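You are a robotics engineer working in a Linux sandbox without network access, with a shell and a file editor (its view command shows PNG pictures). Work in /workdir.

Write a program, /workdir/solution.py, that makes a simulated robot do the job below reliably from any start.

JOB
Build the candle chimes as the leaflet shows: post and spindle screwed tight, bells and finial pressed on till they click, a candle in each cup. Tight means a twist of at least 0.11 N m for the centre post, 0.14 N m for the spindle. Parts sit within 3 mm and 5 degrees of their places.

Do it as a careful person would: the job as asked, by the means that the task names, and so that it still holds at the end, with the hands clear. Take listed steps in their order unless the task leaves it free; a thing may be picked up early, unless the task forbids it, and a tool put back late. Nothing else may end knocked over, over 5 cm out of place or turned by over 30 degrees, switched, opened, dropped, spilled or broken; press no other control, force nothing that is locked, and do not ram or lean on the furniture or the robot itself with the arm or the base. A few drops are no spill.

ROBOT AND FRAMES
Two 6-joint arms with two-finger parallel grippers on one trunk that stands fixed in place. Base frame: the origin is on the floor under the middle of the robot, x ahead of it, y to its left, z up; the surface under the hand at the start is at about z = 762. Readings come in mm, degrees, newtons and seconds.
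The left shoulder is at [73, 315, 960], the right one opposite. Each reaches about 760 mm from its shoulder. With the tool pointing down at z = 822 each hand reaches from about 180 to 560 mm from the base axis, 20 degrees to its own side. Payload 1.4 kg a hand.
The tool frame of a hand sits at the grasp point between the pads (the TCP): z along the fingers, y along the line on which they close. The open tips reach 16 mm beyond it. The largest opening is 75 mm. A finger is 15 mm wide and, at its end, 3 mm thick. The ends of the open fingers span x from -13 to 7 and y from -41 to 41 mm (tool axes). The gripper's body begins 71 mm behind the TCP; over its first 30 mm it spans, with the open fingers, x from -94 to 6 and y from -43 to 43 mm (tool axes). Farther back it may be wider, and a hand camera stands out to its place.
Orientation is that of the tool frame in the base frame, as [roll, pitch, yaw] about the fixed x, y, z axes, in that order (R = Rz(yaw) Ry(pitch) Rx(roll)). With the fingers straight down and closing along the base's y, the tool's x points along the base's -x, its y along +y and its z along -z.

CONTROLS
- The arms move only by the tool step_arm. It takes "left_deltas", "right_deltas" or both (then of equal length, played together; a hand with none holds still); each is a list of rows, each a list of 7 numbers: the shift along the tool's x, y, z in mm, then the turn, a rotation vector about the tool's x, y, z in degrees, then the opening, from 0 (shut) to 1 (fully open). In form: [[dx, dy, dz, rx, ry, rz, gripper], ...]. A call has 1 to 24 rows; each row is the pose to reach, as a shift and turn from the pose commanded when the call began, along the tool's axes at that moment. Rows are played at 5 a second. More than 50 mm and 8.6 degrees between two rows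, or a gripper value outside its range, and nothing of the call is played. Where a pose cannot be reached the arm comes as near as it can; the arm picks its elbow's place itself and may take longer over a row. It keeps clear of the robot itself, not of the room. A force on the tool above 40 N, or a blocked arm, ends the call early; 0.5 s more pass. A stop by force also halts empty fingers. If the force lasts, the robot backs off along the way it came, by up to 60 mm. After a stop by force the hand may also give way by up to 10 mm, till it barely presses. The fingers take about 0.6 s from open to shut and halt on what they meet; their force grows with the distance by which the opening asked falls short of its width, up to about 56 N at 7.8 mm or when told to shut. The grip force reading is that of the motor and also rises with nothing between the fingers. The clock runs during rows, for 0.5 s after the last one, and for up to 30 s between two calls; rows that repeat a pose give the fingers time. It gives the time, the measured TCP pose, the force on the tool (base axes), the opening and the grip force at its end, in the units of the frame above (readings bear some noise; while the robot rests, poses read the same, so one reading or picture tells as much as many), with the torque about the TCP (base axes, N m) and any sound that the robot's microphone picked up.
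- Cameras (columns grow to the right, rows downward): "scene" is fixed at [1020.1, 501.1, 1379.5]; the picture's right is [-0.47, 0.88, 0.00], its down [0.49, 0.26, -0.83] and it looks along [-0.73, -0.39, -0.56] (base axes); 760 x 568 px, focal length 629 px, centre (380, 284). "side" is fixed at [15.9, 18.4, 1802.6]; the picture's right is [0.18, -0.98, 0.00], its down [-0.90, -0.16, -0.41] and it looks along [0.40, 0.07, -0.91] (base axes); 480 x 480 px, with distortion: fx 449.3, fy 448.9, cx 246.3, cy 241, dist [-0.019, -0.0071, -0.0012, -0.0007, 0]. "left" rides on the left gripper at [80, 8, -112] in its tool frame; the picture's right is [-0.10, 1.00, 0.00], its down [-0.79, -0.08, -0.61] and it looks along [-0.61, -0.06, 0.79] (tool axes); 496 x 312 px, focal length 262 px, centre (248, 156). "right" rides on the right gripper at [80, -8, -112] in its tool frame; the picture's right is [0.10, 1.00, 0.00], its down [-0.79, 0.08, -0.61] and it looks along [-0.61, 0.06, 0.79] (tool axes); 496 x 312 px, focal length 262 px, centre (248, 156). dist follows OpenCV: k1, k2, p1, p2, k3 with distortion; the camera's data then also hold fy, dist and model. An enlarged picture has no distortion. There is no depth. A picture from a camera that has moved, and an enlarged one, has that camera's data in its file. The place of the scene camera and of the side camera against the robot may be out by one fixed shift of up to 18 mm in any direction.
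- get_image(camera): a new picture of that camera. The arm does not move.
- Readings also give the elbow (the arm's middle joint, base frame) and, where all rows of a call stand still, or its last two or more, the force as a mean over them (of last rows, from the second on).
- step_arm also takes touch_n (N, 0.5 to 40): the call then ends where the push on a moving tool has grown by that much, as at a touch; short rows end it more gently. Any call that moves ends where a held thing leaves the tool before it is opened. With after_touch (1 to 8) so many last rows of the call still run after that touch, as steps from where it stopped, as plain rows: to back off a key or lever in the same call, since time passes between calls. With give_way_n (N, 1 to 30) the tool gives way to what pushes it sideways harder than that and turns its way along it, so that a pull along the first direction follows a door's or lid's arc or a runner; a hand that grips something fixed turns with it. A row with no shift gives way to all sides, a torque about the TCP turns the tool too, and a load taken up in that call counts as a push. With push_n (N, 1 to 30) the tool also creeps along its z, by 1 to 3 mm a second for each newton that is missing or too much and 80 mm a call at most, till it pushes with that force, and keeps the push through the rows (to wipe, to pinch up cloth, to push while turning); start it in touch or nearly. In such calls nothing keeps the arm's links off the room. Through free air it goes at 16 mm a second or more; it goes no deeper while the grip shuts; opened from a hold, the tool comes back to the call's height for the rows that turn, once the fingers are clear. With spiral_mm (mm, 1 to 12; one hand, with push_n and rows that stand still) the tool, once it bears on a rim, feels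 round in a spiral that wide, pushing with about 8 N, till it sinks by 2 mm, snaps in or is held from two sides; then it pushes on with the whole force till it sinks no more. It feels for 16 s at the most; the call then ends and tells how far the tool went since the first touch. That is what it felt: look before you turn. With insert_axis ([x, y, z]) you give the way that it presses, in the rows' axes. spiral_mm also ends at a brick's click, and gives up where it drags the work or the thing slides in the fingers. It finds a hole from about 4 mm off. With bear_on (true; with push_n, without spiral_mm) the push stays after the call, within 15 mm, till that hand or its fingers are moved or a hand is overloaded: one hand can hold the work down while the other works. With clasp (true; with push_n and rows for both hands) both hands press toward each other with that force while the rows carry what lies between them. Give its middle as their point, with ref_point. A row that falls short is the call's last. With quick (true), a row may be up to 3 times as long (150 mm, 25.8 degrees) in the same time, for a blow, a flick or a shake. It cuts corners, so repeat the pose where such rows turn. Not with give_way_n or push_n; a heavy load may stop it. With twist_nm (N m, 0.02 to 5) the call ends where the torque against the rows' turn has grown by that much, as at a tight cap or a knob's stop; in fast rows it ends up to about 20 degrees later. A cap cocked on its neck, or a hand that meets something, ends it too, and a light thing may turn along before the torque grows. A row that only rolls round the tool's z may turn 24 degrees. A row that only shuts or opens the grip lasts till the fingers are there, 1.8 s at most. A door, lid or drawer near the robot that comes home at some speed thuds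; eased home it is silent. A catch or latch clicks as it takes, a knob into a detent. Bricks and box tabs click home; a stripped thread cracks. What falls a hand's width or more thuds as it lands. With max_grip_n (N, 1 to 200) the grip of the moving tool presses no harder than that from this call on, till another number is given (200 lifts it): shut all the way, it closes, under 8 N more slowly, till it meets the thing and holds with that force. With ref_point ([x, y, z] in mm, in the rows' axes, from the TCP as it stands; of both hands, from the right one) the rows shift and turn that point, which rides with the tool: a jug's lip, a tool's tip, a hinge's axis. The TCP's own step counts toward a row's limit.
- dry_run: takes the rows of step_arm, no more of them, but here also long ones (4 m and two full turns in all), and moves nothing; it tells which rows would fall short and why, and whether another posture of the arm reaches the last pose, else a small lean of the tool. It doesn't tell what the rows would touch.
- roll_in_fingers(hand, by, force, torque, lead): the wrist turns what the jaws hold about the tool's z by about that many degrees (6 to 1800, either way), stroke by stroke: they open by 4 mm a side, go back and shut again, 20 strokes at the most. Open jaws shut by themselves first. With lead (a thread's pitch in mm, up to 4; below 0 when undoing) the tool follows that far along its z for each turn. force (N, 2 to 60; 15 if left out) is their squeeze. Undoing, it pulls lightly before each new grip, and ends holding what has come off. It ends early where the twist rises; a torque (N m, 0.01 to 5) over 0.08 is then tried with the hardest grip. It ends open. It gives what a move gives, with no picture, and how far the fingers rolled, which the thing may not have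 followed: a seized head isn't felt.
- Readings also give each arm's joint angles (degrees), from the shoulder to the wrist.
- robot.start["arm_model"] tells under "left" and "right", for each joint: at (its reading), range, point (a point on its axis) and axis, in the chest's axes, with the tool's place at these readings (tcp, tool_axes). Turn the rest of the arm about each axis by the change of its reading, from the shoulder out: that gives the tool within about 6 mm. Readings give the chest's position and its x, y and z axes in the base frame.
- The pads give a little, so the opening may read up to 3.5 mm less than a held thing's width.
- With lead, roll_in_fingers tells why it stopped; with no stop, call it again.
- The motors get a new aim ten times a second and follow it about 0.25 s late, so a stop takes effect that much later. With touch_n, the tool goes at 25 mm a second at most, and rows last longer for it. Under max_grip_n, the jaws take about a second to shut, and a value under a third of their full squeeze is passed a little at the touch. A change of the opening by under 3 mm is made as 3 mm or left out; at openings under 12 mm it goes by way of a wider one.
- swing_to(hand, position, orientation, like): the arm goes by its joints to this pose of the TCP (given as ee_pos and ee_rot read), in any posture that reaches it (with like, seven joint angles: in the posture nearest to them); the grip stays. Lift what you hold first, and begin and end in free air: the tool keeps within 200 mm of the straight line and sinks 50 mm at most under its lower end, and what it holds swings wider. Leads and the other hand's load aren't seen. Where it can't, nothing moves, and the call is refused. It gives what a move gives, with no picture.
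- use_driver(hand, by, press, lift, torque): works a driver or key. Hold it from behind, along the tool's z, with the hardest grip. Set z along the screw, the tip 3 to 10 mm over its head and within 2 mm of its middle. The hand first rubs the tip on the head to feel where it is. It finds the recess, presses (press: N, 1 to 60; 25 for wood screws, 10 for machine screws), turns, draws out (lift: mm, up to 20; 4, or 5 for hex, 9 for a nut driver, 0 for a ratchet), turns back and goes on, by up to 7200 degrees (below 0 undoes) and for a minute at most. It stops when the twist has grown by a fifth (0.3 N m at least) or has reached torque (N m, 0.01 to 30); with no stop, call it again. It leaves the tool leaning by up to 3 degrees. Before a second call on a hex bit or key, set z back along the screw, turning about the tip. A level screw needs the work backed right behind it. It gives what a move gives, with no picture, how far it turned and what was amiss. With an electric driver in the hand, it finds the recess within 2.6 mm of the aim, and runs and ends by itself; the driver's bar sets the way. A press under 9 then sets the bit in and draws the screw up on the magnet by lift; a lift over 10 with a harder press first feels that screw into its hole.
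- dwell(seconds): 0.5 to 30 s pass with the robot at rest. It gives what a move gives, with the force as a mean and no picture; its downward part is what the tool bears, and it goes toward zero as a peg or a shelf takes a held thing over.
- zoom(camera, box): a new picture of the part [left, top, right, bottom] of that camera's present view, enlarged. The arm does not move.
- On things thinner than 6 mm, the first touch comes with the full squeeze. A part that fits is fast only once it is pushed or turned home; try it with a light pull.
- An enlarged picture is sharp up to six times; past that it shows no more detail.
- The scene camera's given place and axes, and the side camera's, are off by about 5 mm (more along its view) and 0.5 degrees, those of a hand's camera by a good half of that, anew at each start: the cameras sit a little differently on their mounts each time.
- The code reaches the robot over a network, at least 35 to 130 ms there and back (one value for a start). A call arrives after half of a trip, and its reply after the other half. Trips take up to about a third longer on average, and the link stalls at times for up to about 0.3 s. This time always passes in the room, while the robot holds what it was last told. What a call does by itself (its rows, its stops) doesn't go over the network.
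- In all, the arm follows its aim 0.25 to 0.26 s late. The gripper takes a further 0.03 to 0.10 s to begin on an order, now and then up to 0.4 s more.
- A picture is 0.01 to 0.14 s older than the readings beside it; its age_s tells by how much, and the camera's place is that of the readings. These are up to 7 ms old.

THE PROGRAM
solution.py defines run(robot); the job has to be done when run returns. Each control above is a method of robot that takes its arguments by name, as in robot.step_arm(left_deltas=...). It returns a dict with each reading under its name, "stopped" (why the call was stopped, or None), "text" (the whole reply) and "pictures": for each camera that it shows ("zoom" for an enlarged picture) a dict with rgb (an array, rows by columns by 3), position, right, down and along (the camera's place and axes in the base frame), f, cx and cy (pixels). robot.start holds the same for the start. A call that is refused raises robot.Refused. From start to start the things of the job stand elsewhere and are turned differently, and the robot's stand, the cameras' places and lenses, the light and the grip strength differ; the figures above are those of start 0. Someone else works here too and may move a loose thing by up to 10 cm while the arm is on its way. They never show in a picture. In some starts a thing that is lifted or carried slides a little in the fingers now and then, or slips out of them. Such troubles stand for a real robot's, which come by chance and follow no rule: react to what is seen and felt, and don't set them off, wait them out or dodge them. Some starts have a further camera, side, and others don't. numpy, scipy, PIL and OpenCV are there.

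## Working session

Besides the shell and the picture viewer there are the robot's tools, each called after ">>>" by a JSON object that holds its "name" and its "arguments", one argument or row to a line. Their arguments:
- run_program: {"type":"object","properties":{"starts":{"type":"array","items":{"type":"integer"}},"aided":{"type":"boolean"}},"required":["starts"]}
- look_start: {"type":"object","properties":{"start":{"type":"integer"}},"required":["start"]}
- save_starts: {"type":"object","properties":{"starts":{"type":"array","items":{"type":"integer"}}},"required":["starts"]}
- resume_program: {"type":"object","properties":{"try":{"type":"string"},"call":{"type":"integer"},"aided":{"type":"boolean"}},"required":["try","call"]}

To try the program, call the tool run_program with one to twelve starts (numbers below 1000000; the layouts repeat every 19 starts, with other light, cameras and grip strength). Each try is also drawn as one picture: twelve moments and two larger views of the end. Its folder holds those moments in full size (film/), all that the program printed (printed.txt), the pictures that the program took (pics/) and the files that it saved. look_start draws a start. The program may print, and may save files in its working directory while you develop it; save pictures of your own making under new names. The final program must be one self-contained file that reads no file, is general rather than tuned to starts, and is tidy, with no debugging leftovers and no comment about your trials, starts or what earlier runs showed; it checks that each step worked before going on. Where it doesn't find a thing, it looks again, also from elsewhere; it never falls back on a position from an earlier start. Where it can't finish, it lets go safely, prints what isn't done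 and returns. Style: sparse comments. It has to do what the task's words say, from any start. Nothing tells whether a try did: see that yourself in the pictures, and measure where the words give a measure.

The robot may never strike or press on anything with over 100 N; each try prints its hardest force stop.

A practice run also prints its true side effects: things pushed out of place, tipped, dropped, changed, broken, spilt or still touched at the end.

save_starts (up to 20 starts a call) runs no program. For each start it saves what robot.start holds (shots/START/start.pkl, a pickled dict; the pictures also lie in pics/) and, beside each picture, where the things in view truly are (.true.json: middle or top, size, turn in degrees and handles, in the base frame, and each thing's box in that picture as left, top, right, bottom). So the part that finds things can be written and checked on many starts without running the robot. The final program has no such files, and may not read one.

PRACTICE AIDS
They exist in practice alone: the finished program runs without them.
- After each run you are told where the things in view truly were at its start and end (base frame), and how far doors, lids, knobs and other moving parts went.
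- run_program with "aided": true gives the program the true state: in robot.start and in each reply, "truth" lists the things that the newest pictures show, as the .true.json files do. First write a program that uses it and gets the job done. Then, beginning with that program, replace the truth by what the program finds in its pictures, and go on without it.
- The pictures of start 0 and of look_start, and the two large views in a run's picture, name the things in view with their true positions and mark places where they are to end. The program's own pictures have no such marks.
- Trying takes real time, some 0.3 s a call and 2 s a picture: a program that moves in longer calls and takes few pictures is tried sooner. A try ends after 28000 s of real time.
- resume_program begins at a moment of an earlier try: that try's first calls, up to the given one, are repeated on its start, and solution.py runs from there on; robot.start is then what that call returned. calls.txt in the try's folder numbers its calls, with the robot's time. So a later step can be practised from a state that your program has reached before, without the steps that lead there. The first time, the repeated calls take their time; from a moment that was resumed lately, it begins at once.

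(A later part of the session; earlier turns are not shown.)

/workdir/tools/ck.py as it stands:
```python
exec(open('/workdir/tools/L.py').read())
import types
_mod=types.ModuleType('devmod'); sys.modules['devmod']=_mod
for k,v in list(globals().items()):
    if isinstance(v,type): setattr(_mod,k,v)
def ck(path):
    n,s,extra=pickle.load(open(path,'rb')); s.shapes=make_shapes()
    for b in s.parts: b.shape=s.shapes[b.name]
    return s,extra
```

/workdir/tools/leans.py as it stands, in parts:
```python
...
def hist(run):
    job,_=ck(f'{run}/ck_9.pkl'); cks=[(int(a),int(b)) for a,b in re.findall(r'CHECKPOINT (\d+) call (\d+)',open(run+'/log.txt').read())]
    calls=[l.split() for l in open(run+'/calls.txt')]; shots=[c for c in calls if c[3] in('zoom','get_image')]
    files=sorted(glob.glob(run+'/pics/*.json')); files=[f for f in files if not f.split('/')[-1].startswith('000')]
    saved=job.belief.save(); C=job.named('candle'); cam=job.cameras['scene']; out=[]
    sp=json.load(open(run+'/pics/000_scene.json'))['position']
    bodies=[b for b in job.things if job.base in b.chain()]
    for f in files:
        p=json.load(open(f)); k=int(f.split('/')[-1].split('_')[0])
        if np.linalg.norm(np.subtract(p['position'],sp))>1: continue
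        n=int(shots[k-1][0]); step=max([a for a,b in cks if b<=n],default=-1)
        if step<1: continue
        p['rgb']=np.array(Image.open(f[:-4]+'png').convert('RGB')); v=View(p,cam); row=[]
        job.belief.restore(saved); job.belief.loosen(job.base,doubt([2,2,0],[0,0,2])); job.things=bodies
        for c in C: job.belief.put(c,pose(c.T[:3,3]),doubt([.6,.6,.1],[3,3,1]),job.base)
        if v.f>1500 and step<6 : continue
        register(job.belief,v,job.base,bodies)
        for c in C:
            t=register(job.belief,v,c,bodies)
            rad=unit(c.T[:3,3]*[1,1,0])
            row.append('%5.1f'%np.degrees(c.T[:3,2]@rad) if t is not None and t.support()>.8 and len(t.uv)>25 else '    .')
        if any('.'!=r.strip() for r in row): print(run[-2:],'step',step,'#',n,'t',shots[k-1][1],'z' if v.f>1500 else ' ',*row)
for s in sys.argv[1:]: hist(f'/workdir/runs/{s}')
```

```bash
cd /workdir && export OMP_NUM_THREADS=1; sed -i 's/n=int(shots\[k-1\]\[0\])/n=k/; s/shots\[k-1\]\[1\]/calls[min(k,len(calls))-1][1]/' tools/leans.py; python3 tools/leans.py 028_start33 028_start43 028_start48| cut -c1-70 | pr -3 -t -w 190 | head -90
```

```text
33 step 10 # 1010 t 1244.3	 .   1.2  -0.2	   .	       43 step 3 # 310 t 464.8	   0.1	   .	 .     .	      48 step 10 # 1207 t 1442.8 z   1.8     .	-0.3   0.2
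33 step 10 # 1041 t 1244.3	 .     .  -0.2	   .	       43 step 4 # 358 t 513.8	   0.1	 0.3	 .     .	      48 step 10 # 1208 t 1442.8 z     .  -0.1	-0.4   0.2
33 step 10 # 1042 t 1244.3 z	 .   1.2     .	-0.3	       43 step 4 # 405 t 562.4	   0.1	 0.4	 .     .	      48 step 3 # 312 t 454.4	  0.6	  .	.     .
33 step 10 # 1043 t 1244.3 z	 .     .   0.1	-0.2	       43 step 6 # 457 t 622.2	   0.3	 0.6	 .  -0.2	      48 step 3 # 355 t 499.1	  0.7	  .	.     .
33 step 10 # 1045 t 1244.3 z	 .   1.2   0.0	-0.1	       43 step 6 # 468 t 629.1 z   0.2	 0.4  -0.0   0.0	      48 step 5 # 407 t 548.5	  0.7	  .   0.6     .
33 step 5 # 397 t 517.1	      .	    .  -0.3	.	       43 step 6 # 475 t 637.8 z   0.2	 0.4   0.0  -0.0	      48 step 6 # 457 t 598.1	  0.7	  .   0.6   0.3
33 step 5 # 445 t 563.5	      .	    .  -0.2	.	       43 step 6 # 493 t 663.5 z   0.1	 0.4  -0.1  -0.0	      48 step 6 # 468 t 608.6 z	  0.4	  .	.   0.3
33 step 6 # 455 t 569.5 z     .	  0.1	0.1  -0.2	       43 step 6 # 498 t 666.0 z   0.1	 0.4   0.1  -0.0	      48 step 6 # 475 t 621.9 z	  0.3	  .	.   0.3
33 step 6 # 462 t 575.3 z     .	  0.1	0.1  -0.2	       43 step 6 # 541 t 715.2	     .	   .	 .  -0.0	      48 step 6 # 493 t 637.4 z	  0.5	  .  -0.5   0.3
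33 step 6 # 480 t 596.0 z     .	  0.3	0.1	.	       43 step 6 # 580 t 744.5	     .	 0.7	 .  -0.2	      48 step 6 # 498 t 640.6 z	  0.5	0.1  -0.4   0.2
33 step 6 # 485 t 601.1 z     .	  0.3	0.0	.	       43 step 6 # 581 t 746.0 z   0.3	   .	 .     .	      48 step 6 # 506 t 648.8 z	    .	  .	.  -0.0
33 step 6 # 493 t 607.1 z     .	  0.4	  .	.	       43 step 6 # 619 t 797.5	     .	 0.7	 .  -0.2	      48 step 6 # 508 t 649.3	  0.6	  .   0.4   0.5
33 step 6 # 496 t 610.2	      .	    .  -0.0	.	       43 step 6 # 627 t 800.9	   0.4	 0.7	 .  -0.3	      48 step 6 # 519 t 661.7 z	  0.5	0.2	.   0.2
33 step 6 # 509 t 630.4 z     .	  0.3	0.1  -0.3	       43 step 6 # 643 t 827.6	     .	 0.7	 .  -0.2	      48 step 6 # 526 t 670.4 z	  0.5	0.2	.   0.3
33 step 6 # 552 t 703.0	      .	    .  -0.1	.	       43 step 6 # 664 t 844.2 z   0.2	   .	 .     .	      48 step 6 # 535 t 688.5 z	  0.6	  .	.   0.2
33 step 7 # 730 t 986.5 z     .	  4.0  -0.1   0.1	       43 step 6 # 666 t 844.5	   0.4	 0.6	 .  -0.2	      48 step 6 # 539 t 695.9 z	  0.6	  .	.   0.2
33 step 7 # 732 t 988.6 z     .	  3.8	0.0  -0.1	       43 step 6 # 675 t 858.9 z   0.4	   .	 .     .	      48 step 6 # 550 t 717.3 z	  0.7	  .	.   0.2
33 step 8 # 741 t 996.5	      .	  3.4	  .	.	       43 step 6 # 678 t 860.2	   0.4	 0.7	 .  -0.3	      48 step 6 # 555 t 728.8 z	  0.7	0.2	.   0.2
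33 step 8 # 752 t 1005.5 z     .   4.3	-0.1	 .	       43 step 6 # 690 t 877.8 z   0.2	 0.5  -0.0  -0.1	      48 step 6 # 561 t 737.9 z	    .	0.2	.   0.1
33 step 8 # 759 t 1015.2 z     .   4.2	-0.1	 .	       43 step 6 # 697 t 891.8 z   0.1	 0.5   0.0  -0.0	      48 step 6 # 562 t 740.1	  0.8	  .	.   0.4
33 step 8 # 769 t 1022.9 z     .   4.3	-0.1	 .	       43 step 6 # 707 t 912.3 z   0.1	 0.6  -0.0  -0.0	      48 step 7 # 742 t 1032.1 z   4.0	   .  -0.4   0.1
33 step 9 # 782 t 1037.0 z     .   4.4	-0.1	 .	       43 step 6 # 718 t 939.0 z   0.2	 0.5   0.0   0.0	      48 step 7 # 744 t 1033.7 z   3.9	 0.1  -0.5   0.2
33 step 9 # 791 t 1050.9       .   3.7	 0.0	 .	       43 step 6 # 727 t 959.5	   0.3	 0.6	 .  -0.2	      48 step 7 # 754 t 1044.1	   3.8	   .	 .   0.2
33 step 9 # 804 t 1061.3 z     .   4.1	-0.1	 .	       43 step 8 # 882 t 1215.8 z   0.0	  2.7  -0.0  -0.0	      48 step 7 # 767 t 1053.4 z   4.0	 0.1	 .   0.2
33 step 9 # 808 t 1064.9 z     .   4.6	-0.3	 .	       43 step 8 # 884 t 1217.0 z   0.1	  2.7  -0.0  -0.0	      48 step 7 # 774 t 1061.3 z   4.1	   .	 .   0.3
33 step 9 # 815 t 1069.5 z     .   4.6	-0.2	 .	       43 step 8 # 892 t 1225.8 z     .	  2.5	  .   0.1	      48 step 7 # 779 t 1068.2 z   4.1	   .	 .   0.2
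33 step 9 # 828 t 1078.6 z     .   4.5	-0.2	 .	       43 step 8 # 893 t 1227.0	    0.3	  2.5	  .  -0.3	      48 step 8 # 787 t 1074.1 z   4.1	   .	 .   0.2
33 step 9 # 829 t 1080.0 z     .   4.2	   .  -0.2	       43 step 8 # 904 t 1246.9 z  -0.1	    .	  .  -0.0	      48 step 8 # 790 t 1077.7 z   4.1	   .	 .   0.2
33 step 9 # 836 t 1087.6 z     .   4.1	   .  -0.2	       43 step 8 # 907 t 1248.5 z   0.0	    .  -0.0  -0.0	      48 step 8 # 806 t 1092.7 z   4.1	 0.1	 .   0.2
33 step 9 # 837 t 1092.8       .   3.5	-0.2	 .	       43 step 8 # 915 t 1254.7 z   0.0	    .  -0.0  -0.0	      48 step 8 # 812 t 1097.3 z   4.0	 0.1  -0.4     .
33 step 9 # 845 t 1099.3 z     .     .	-0.0  -0.0	       43 step 8 # 938 t 1281.5	    0.3	  3.2	  .  -0.2	      48 step 8 # 813 t 1097.8	   3.8	   .  -0.1   0.2
33 step 9 # 852 t 1104.3 z     .     .	-0.0	 .	       43 step 9 # 950 t 1290.6 z   0.0	    .  -0.1   0.0	      48 step 8 # 833 t 1120.1 z   4.0	 0.1	 .   0.1
33 step 9 # 859 t 1111.8 z     .   0.7	-0.0  -0.0	       43 step 9 # 957 t 1297.9 z   0.1	    .  -0.1  -0.0	      48 step 9 # 842 t 1133.2	   3.8	   .	 .   0.1
33 step 9 # 860 t 1112.8 z     .   0.7	   .  -0.3	       43 step 9 # 964 t 1310.2 z   0.1	    .  -0.1  -0.0	      48 step 9 # 855 t 1144.9 z   3.9	 0.1	 .   0.1
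33 step 9 # 861 t 1113.7 z     .     .	 0.1  -0.1	       43 step 9 # 977 t 1321.6 z   0.0	    .  -0.1  -0.0	      48 step 9 # 862 t 1149.6 z   3.9	 0.1	 .   0.1
33 step 9 # 863 t 1115.8 z     .   0.8	-0.0  -0.2	       43 step 9 # 990 t 1334.0 z   0.1	    .  -0.1  -0.0	      48 step 9 # 872 t 1160.2 z   3.9	 0.0	 .   0.1
33 step 10 # 873 t 1126.0	.     .	 -0.1	  .	       43 step 9 # 991 t 1335.5 z   0.1	  3.4  -0.1	.	      48 step 9 # 885 t 1167.5 z   3.9	 0.1	 .   0.1
33 step 10 # 930 t 1179.3	.   1.1	 -0.1	  .	       43 step 9 # 993 t 1337.5 z   0.1	  3.4  -0.1  -0.0	      48 step 9 # 886 t 1168.3 z   4.0	 0.1  -0.3     .
33 step 10 # 982 t 1228.9	.     .	 -0.1	  .	       43 step 10 # 995 t 1346.0 z     .   3.4	-0.1  -0.0	      48 step 9 # 893 t 1178.4 z   4.0	 0.1  -0.4     .
43 step 10 # 1006 t 1354.2     0.2   3.5     .	-0.2	       48 step 10 # 1019 t 1318.4     0.1     .	  0.8	0.1	      48 step 9 # 894 t 1180.0	   3.8	   .   0.5   0.2
43 step 10 # 1056 t 1407.4     0.2   3.8     .	-0.2	       48 step 10 # 1032 t 1328.4     0.1     .	  0.7	0.3	      48 step 9 # 904 t 1192.8 z     .	   .  -0.3   0.2
43 step 10 # 1080 t 1430.8     0.3   3.7     .	-0.2	       48 step 10 # 1077 t 1369.7     0.2     .	  0.5	0.3	      48 step 9 # 911 t 1200.2 z     .	   .  -0.4   0.3
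43 step 10 # 1091 t 1443.9     0.2   3.8     .	-0.2	       48 step 10 # 1098 t 1384.1 z	.     .	    .  -0.2	      48 step 9 # 923 t 1212.6 z  -0.2	   .  -0.4   0.3
43 step 10 # 1132 t 1467.8     0.4   3.8     .	-0.2	       48 step 10 # 1107 t 1389.8     0.2     .	  0.6	0.3	      48 step 9 # 924 t 1213.6 z  -0.1	 0.0  -0.4     .
43 step 10 # 1157 t 1467.8     0.3   4.0     .	-0.2	       48 step 10 # 1122 t 1403.4 z	.  -1.0	    .	  .	      48 step 9 # 926 t 1215.8 z  -0.2	   .  -0.3   0.3
43 step 10 # 1158 t 1467.8 z   0.1   3.8  -0.1	   .	       48 step 10 # 1180 t 1442.8     1.4     .	  0.8	0.2	      48 step 9 # 928 t 1216.5 z     .	-0.0  -0.4   0.2
43 step 10 # 1160 t 1467.8 z   0.1   3.9  -0.1	-0.0	       48 step 10 # 1204 t 1442.8     1.9     .	  0.8	  .	      48 step 10 # 940 t 1232.0	   -0.0	    .  -0.2   0.3
43 step 10 # 1162 t 1467.8 z	 .   3.8  -0.1	-0.0	       48 step 10 # 1205 t 1442.8 z   1.9   0.1	 -0.4	  .
```

```bash
cd /workdir && cat > tools/tr.sh <<'P'
#!/bin/bash
# tr.sh run k before after : log around the k-th TROUBLE
L=runs/$1/log.txt; n=$(grep -n "^TROUBLE" $L | sed -n "$2p" | cut -d: -f1); sed -n "$((n-$3)),$((n+$4))p" $L | grep -v "^BELIEF" | cut -c1-${5:-170}
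P
chmod +x tools/tr.sh; tools/tr.sh 028_start45 1 16 0; echo; tools/tr.sh 028_start45 2 20 0; echo; tools/tr.sh 028_start36 1 8 0; echo;  tools/tr.sh 028_start36 2 16 8
```

```text
  #334 t476 L2 3.2mm 0.1d g0 > 339.7 2.2 858.2 F0,-0,1 M0.02 op11.9 sq12   
  #335 t477 L2 3.0mm 0.1d g0 > 340.0 1.8 855.6 F0,-1,2 M0.04 op11.9 sq13   
  #336 t478 L2 3.2mm 0.1d g0 > 339.8 1.5 852.0 F0,-0,1 M-0.01 op11.9 sq12   
  #337 t479 L2 2.8mm 0.1d g0 > 339.0 1.4 849.3 F2,-2,-1 M-0.01 op11.9 sq13   
  #338 t480 L2 3.1mm 0.1d g0 > 339.2 2.1 846.0 F-3,1,-0 M0.05 op11.9 sq13   
  #339 t481 L2 2.8mm 0.1d g0 > 339.8 2.0 843.9 F-2,0,1 M0.00 op11.9 sq12   
  #340 t482 L2 3.2mm 0.1d g0 > 340.4 1.1 843.8 F0,0,3 M0.01 op11.9 sq12   
 sunk -0.1,-0.9,-0.5 tilt 0.1 yaw -0 
   @341 left: fing 42/0.0 fing 77/0.0 base 80/0.8 cand 49/0.0 cand 62/9.9 
   @342 scene: base 88/0.0 cand 33/1.1 cand 39!3/4.1 
-- release left base 
  #343 t484 L1 3.1mm 0.3d g0 > 340.8 0.5 844.2 F-2,2,0 M-0.01 op11.9 sq13   
  #344 t485 L3 0.0mm 0.0d g28 > 340.9 0.6 843.9 F-1,0,1 M0.02 op28.8 sq0   
  #345 t487 L8 70.5mm 0.4d g28 > 340.4 1.2 907.6 F0,-0,-0 M-0.05 op28.8 sq0   
   @346 left: fing 93/0.0 fing 87/0.0 base 81/0.5 cand 88/1.7 cand 87/0.1 cand 81/0.1 whee 61/0.4 post 64/0.1 arm 77/0.1 spin 87/0.2 
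   @347 scene: base 89/0.0 cand 70/1.8 cand 71!3/3.1 
TROUBLE Trouble("the candle doesn't sit right") t487 #347 verify:1882 <leave:1874 <place:1886 <place_candle:1935 <perform:2151 <build:2176 

  #971 t1238 R1 0.9mm 0.2d g0 > 411.9 -88.7 847.7 F5,3,1 M0.02 op11.9 sq11   
  #972 t1238 R1 0.9mm 0.2d g0 > 412.4 -89.7 847.3 F-1,0,-1 M-0.04 op11.9 sq12   
  #973 t1239 R1 1.1mm 0.2d g0 > 412.7 -90.5 847.7 F-4,-2,-1 M-0.04 op11.9 sq12   
  #974 t1240 R1 1.1mm 0.0d g0 > 412.1 -89.0 847.7 F1,1,-1 M-0.01 op11.9 sq12   
   @975 right: fing 81/0.0 fing 59/0.0 base 90/0.3 cand 56/0.1 cand 57/1.0 post 73/0.3 arm 93/0.1 bell 95/0.1 spin 73/0.1 
  #976 t1242 R1 0.4mm 0.2d g0 > 412.0 -89.1 847.6 F-1,-1,-1 M-0.01 op11.9 sq12   
  #977 t1242 R1 0.4mm 0.0d g0 > 411.8 -88.7 847.7 F-1,-1,0 M0.04 op11.9 sq12   
  #978 t1243 R1 0.4mm 0.0d g0 > 412.0 -89.1 847.5 F-0,-0,-0 M0.03 op11.9 sq11   
  #979 t1244 R1 0.4mm 0.0d g0 > 412.0 -89.3 848.3 F-2,-1,0 M0.00 op11.9 sq12   
  #980 t1245 R1 0.5mm 0.1d g0 > 411.9 -89.0 848.3 F-2,-0,-0 M0.00 op11.9 sq12   
 hover 1.0,3.4,1.8 tilt 0.7 yaw 30 
  #981 t1246 R3 3.5mm 0.2d g0 > 411.9 -88.9 848.1 F-0,-1,0 M-0.02 op11.9 sq12   
  #982 t1247 R4 4.7mm 0.5d g0 > 411.7 -88.4 844.5 F-5,-3,0 M0.01 op11.9 sq12   
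 sunk 1.3,3.6,-2.0 tilt 0.6 yaw 30 
-- release right base 
  #983 t1248 R1 5.3mm 1.2d g0 > 411.3 -88.5 844.4 F-3,-2,0 M0.03 op11.9 sq12   
  #984 t1250 R3 0.0mm 0.0d g28 > 412.9 -88.2 844.3 F0,0,1 M0.03 op28.8 sq0   
  #985 t1252 R8 66.4mm 0.5d g28 > 412.9 -89.0 904.9 F1,-0,-1 M0.01 op28.8 sq0   
   @986 right: fing 90/0.0 fing 89/0.0 base 90/1.4 cand 93/2.7 cand 90/0.1 post 78/0.3 arm 87/0.1 bell 88/0.2 spin 85/0.5 
   @987 scene: base 81/0.0 cand 41/2.4 cand 57!4/5.7 
TROUBLE Trouble("the candle doesn't sit right") t1252 #987 verify:1882 <leave:1874 <straighten:1922 <place_wheel:1942 <perform:2151 <build:2176 

  #88 t125 R1 1.8mm 0.5d g0 > 490.5 74.1 872.5 F-1,-2,-1 M0.00 op19.9 sq24   
  #89 t126 R3 0.0mm 0.0d g36 > 490.8 73.8 871.4 F1,1,0 M0.00 op37.1 sq0   
   @90 right: fing 73/0.0 fing 71/0.1 base 89/0.8 post 65/0.9 post 64/0.9 cand 94/0.5 
   @91 scene: base 81/0.1 post 75/0.3 
 VERIFIED post -0.0,0.0,-0.3 tilt 0.2 yaw -15 
-- screw post 
 route right None cpu13.9 
 route right None cpu14.8 
TROUBLE Trouble('no free way') t126 #91 travel:1001 <park:1039 <screw:2016 <screw_on:2081 <perform:2151 <build:2176 

 hover -0.2,0.4,21.8 tilt 0.1 yaw 1 
  #288 t451 L2 3.4mm 0.1d g0 > 542.8 52.9 860.5 F-0,0,0 M0.00 op12.1 sq14   
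  #289 t452 L3 3.3mm 0.1d g0 > 543.0 52.6 857.0 F-0,-0,2 M0.02 op12.1 sq13   
  #290 t453 L3 3.2mm 0.0d g0 > 542.2 52.9 854.6 F0,0,2 M0.03 op12.1 sq13   
  #291 t455 L3 3.2mm 0.1d g0 > 542.0 53.0 851.8 F-0,1,0 M0.00 op12.1 sq14   
  #292 t456 L3 3.1mm 0.1d g0 > 542.2 53.3 845.4 F-0,0,-0 M-0.01 op12.1 sq14   
  #293 t457 L1 2.0mm 0.1d g0 > 542.7 54.7 840.8 F-6,0,1 M0.02 op12.1 sq13   
  #294 t458 L2 1.1mm 0.2d g0 > 542.2 52.7 840.8 F0,0,-0 M-0.02 op12.1 sq14   
  #295 t459 L2 2.8mm 0.1d g0 > 543.0 53.4 840.9 F6,0,1 M0.01 op12.1 sq14   
  #296 t460 L3 2.8mm 0.4d g0 > 542.3 52.8 840.5 F2,1,2 M0.03 op12.1 sq13   
 sunk -0.4,-1.5,-0.4 tilt 0.7 yaw 1 
   @297 left: fing 49/0.0 fing 70/0.0 base 85/0.4 cand 67/0.1 cand 68/0.7 
-- release left base 
  #298 t461 L1 3.1mm 0.8d g0 > 542.1 52.9 841.0 F-2,1,2 M0.00 op12.1 sq13   
  #299 t462 L3 0.0mm 0.0d g28 > 542.2 53.2 840.6 F-0,2,-0 M0.00 op28.9 sq0   
  #300 t465 L8 70.9mm 0.5d g28 > 540.7 52.9 903.0 F1,-0,-0 M-0.01 op28.9 sq0   
TROUBLE Lost("the candle isn't where it was") t465 #300 verify:1879 <leave:1874 <place:1886 <place_candle:1935 <perform:2151 <build:2176 
  #301 t466 L3 7.5mm 1.2d g28 > 539.5 53.3 899.2 F0,-0,-0 M-0.01 op28.9 sq0   
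  #302 t467 L2 0.0mm 0.0d g36 > 540.2 53.7 901.0 F-2,0,0 M-0.01 op35.9 sq0   
  #303 t468 L4 29.4mm 0.4d g36 > 538.8 53.3 925.3 F0,-0,-1 M-0.04 op35.9 sq0   
  #304 t470 L4 24.8mm 0.3d g36 > 538.1 52.7 949.5 F1,1,-0 M0.02 op35.9 sq0   
  #305 t471 R3 1.5mm 0.1d g36 > 248.7 -467.0 984.2 F0,0,-0 M-0.02 op37.1 sq0   
-- trace candle 
-- stays base 
  #306 t474 L12 148.4mm 72.7d g36 > 404.9 111.2 983.3 F2,-1,1 M-0.08 op35.9 sq0   
```

```bash
cd /workdir && tools/tr.sh 028_start36 3 26 0; echo; tools/tr.sh 028_start36 5 6 12; echo; tools/tr.sh 028_start43 1 5 14; echo; tools/tr.sh 028_start40 1 16 0
```

```text
  #430 t591 L1 1.6mm 0.3d g0 > 493.8 77.7 944.0 F8,-4,1 M0.07 op16.4 sq23   
  #431 t592 L1 1.3mm 0.1d g0 > 492.9 76.4 943.6 F2,-1,-1 M0.01 op16.4 sq23   
  #432 t593 L1 1.4mm 0.1d g0 > 493.2 78.2 944.2 F5,-2,-1 M0.04 op16.4 sq23   
  #433 t594 L1 1.2mm 0.2d g0 > 493.1 76.5 944.7 F-6,2,-3 M0.01 op16.4 sq23   
  #434 t595 L1 0.5mm 0.1d g0 > 493.2 76.7 945.1 F-1,0,-1 M0.00 op16.4 sq23   
 hover -0.2,0.8,23.9 tilt 0.3 yaw 0 
  #435 t596 L2 4.9mm 0.0d g0 > 492.6 77.3 941.9 F3,-1,0 M-0.01 op16.4 sq22   
  #436 t596 L2 3.5mm 0.1d g0 > 494.0 77.2 938.6 F2,0,-0 M-0.01 op16.4 sq24   
  #437 t598 L2 3.2mm 0.1d g0 > 493.4 77.1 935.5 F2,-1,-0 M-0.01 op16.4 sq23   
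  #438 t598 L2 3.3mm 0.1d g0 > 493.6 77.7 932.0 F-1,1,-1 M0.01 op16.4 sq23   
  #439 t600 L2 3.0mm 0.0d g0 > 493.4 77.4 929.1 F1,-1,-1 M-0.02 op16.4 sq23   
  #440 t600 L2 3.2mm 0.1d g0 > 493.6 77.6 927.6 F1,-1,0 M0.00 op16.4 sq23   
  #441 t602 L3 4.2mm 0.1d g0 > 494.6 77.0 927.7 F0,-0,1 M0.00 op16.4 sq22   
  #442 t603 L5 6.4mm 0.4d g0 > 493.6 77.7 920.6 F-3,0,-1 M0.02 op16.4 sq22   
  #443 t604 L2 3.2mm 0.2d g0 > 494.2 76.4 920.7 F0,0,1 M-0.01 op16.4 sq21   
  #444 t605 L2 1.8mm 0.2d g0 > 495.0 77.0 920.6 F3,1,3 M0.01 op16.4 sq21   
 sunk -0.4,-1.2,-0.4 tilt 0.5 yaw 0 
   @445 left: fing 84/0.0 fing 85/0.0 arm 28/0.0 arm 78!3/0.9 post 77/1.2 
   @446 scene: arm 75/0.4 post 74/0.0 
-- release left post 
  #447 t607 L1 2.4mm 0.4d g0 > 494.5 77.4 922.0 F2,-1,2 M0.00 op16.4 sq21   
  #448 t608 L3 0.0mm 0.0d g34 > 493.6 77.4 918.9 F1,-1,0 M0.02 op34.3 sq0   
  #449 t610 L6 45.0mm 0.4d g34 > 492.0 76.6 961.5 F-1,-0,-1 M0.00 op34.3 sq0   
   @450 left: fing 96/0.0 fing 93/0.0 arm 68/1.5 arm 68/2.3 post 89/0.9 base 95/0.3 cand 88/0.4 cand 88/0.1 whee 67/0.3 spin 76/0.2 
   @451 scene: arm 83/0.7 post 76/0.0 
 VERIFIED arm 0.3,0.2,0.2 tilt 0.3 yaw 110 
TROUBLE Trouble('the arm lies askew') t610 #451 place_arm:1950 <perform:2151 <build:2176 

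 confirm finial False  
   @1151 scene: rack 92/0.0 
  #1152 dry_run left hand would fall short: row 6 (row 6: joint 6 at its end (1 is at the shoulder); short by 12.0 mm and 166.0 degrees; another posture of the arm reache
  #1153 dry_run left hand would fall short: row 6 (row 6: joint 6 at its end (1 is at the shoulder); short by 12.0 mm and 165.0 degrees; another posture of the arm reache
  #1154 dry_run left hand would fall short: row 6 (row 6: joint 6 at its end (1 is at the shoulder); short by 12.0 mm and 167.0 degrees; another posture of the arm reache
 OPTION cpu0: None 
TROUBLE Trouble('no way to take the finial') t1435 #1154 take:1742 <bring:1860 <press_on:2071 <crown:2075 <perform:2151 <build:2176 
  #1155 t1438 L3 6.7mm 1.2d g34 > 367.3 404.5 826.1 F2,1,0 M-0.02 op33.9 sq0   
  #1156 t1439 L2 0.0mm 0.0d g36 > 367.1 404.9 826.0 F1,0,-2 M-0.02 op36.7 sq0   
  #1157 t1440 R3 0.8mm 0.1d g36 > 250.6 -467.2 982.9 F-0,-0,-0 M0.01 op37.1 sq0   
STEP 10 finial pressed on 
-- take finial 
 OPTION cpu0: None 
-- move finial 
  #1158 dry_run left hand would fall short: row 6 (row 6: joint 6 at its end (1 is at the shoulder); short by 13.0 mm and 161.0 degrees; another posture of the arm reache
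 OPTION cpu2: 81 left [('lean 0 toward -231', array([376. , 410.8, 780. ])), ('lean 0 toward -231', array([373.2, 375.4, 780. ]))] 
-- grasp left finial 
-- approach left finial 

  #498 dry_run right hand would fall short: row 6 (row 6: joint 6 at its end (1 is at the shoulder); short by 12.0 mm and 164.0 degrees; another posture of the arm reache
  #499 dry_run right hand would fall short: row 6 (row 6: joint 6 at its end (1 is at the shoulder); short by 12.0 mm and 164.0 degrees; another posture of the arm reache
  #500 dry_run right hand would fall short: row 6 (row 6: joint 6 at its end (1 is at the shoulder); short by 12.0 mm and 164.0 degrees; another posture of the arm reache
  #503 dry_run right hand would fall short: row 6 (row 6: joint 6 at its end (1 is at the shoulder); short by 11.0 mm and 128.0 degrees; another posture of the arm reache
 OPTION cpu0: None 
TROUBLE Trouble('no way to take the spindle') t664 #503 take:1742 <bring:1860 <start_thread:1966 <screw_on:2080 <perform:2151 <build:2176 
  #504 t668 L3 2.6mm 0.3d g34 > 250.8 467.6 983.4 F1,1,-0 M-0.03 op33.9 sq0   
  #505 t669 L2 0.0mm 0.0d g36 > 250.7 467.7 983.4 F0,0,1 M0.02 op36.9 sq0   
  #506 t670 R3 4.3mm 0.5d g37 > 474.1 -95.4 823.0 F-1,-1,-1 M0.01 op36.9 sq0   
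  #507 t672 R4 32.3mm 0.2d g37 > 473.7 -94.5 851.7 F1,-1,0 M-0.03 op36.9 sq0   
STEP 6 spindle screwed tight 
-- start_thread spindle 
-- take spindle 
 OPTION cpu0: None 
-- move spindle 
  #510 dry_run right hand would fall short: row 6 (row 6: joint 6 at its end (1 is at the shoulder); short by 16.0 mm and 168.0 degrees; another posture of the arm reache
 OPTION cpu3: 80 right [('lean 0 toward -44', array([471.1, -90.1, 780. ])), ('lean 0 toward 46', array([ 350.7, -136.3,  780. ]))] 
-- grasp right spindle 
-- approach right spindle 

  #529 t687 R3 11.2mm 1.2d g0 > 316.5 17.3 941.3 F-1,0,0 M0.00 op21.0 sq26   
  #530 t688 R1 1.4mm 0.1d g0 > 316.3 17.9 940.0 F1,0,0 M0.04 op21.0 sq26   
   @531 right: fing 89/0.0 fing 58/0.0 post 80/0.2 spin 92/0.3 base 88/0.2 cand 62/0.1 cand 77/0.2 cand 75/0.1 arm 90/0.3 
 hover -0.1,0.3,6.4 tilt 0.3 yaw 2 
  #532 t690 R2 3.5mm 0.1d g0 > 315.9 18.0 936.0 F0,-1,1 M-0.02 op21.0 sq26   
  #533 t690 R2 2.6mm 0.1d g0 > 316.5 18.0 932.5 F0,0,1 M0.02 op21.0 sq26   
  #534 t691 R1 2.4mm 0.0d g0 > 316.3 18.2 932.4 F0,-0,2 M0.06 op21.0 sq25   
  #535 t692 R2 1.8mm 0.0d g0 > 316.1 18.4 932.4 F2,-0,1 M-0.01 op21.0 sq26   
 sunk 0.4,0.3,-1.2 tilt 0.1 yaw 2 
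   @536 right: fing 89/0.0 fing 56/0.0 post 81/0.4 spin 92/0.1 
  #538 t694 R2 3.9mm 7.6d g0 twist_=0.2 > 314.8 18.1 932.5 F6,2,-2 M0.07 op21.0 sq26   
-- release right post 
  #539 t694 R1 0.6mm 0.2d g0 > 314.9 18.0 932.1 F1,-0,-0 M0.03 op21.0 sq26   
  #540 t696 R3 0.0mm 0.0d g37 > 314.9 18.0 932.1 F2,0,0 M-0.04 op37.0 sq0   
  #541 t699 R11 97.2mm 0.2d g37 > 314.6 16.9 1025.5 F-1,0,-1 M-0.01 op37.0 sq0   
   @542 right: fing 87/0.0 fing 60/0.0 post 78/0.7 spin 92/4.1 base 84/0.3 cand 51/0.1 cand 26/0.1 arm 81/0.2 
TROUBLE Trouble("the spindle doesn't sit right") t699 #542 verify:1882 <leave:1874 <start_thread:1974 <screw_on:2080 <perform:2151 <build:2176 
```

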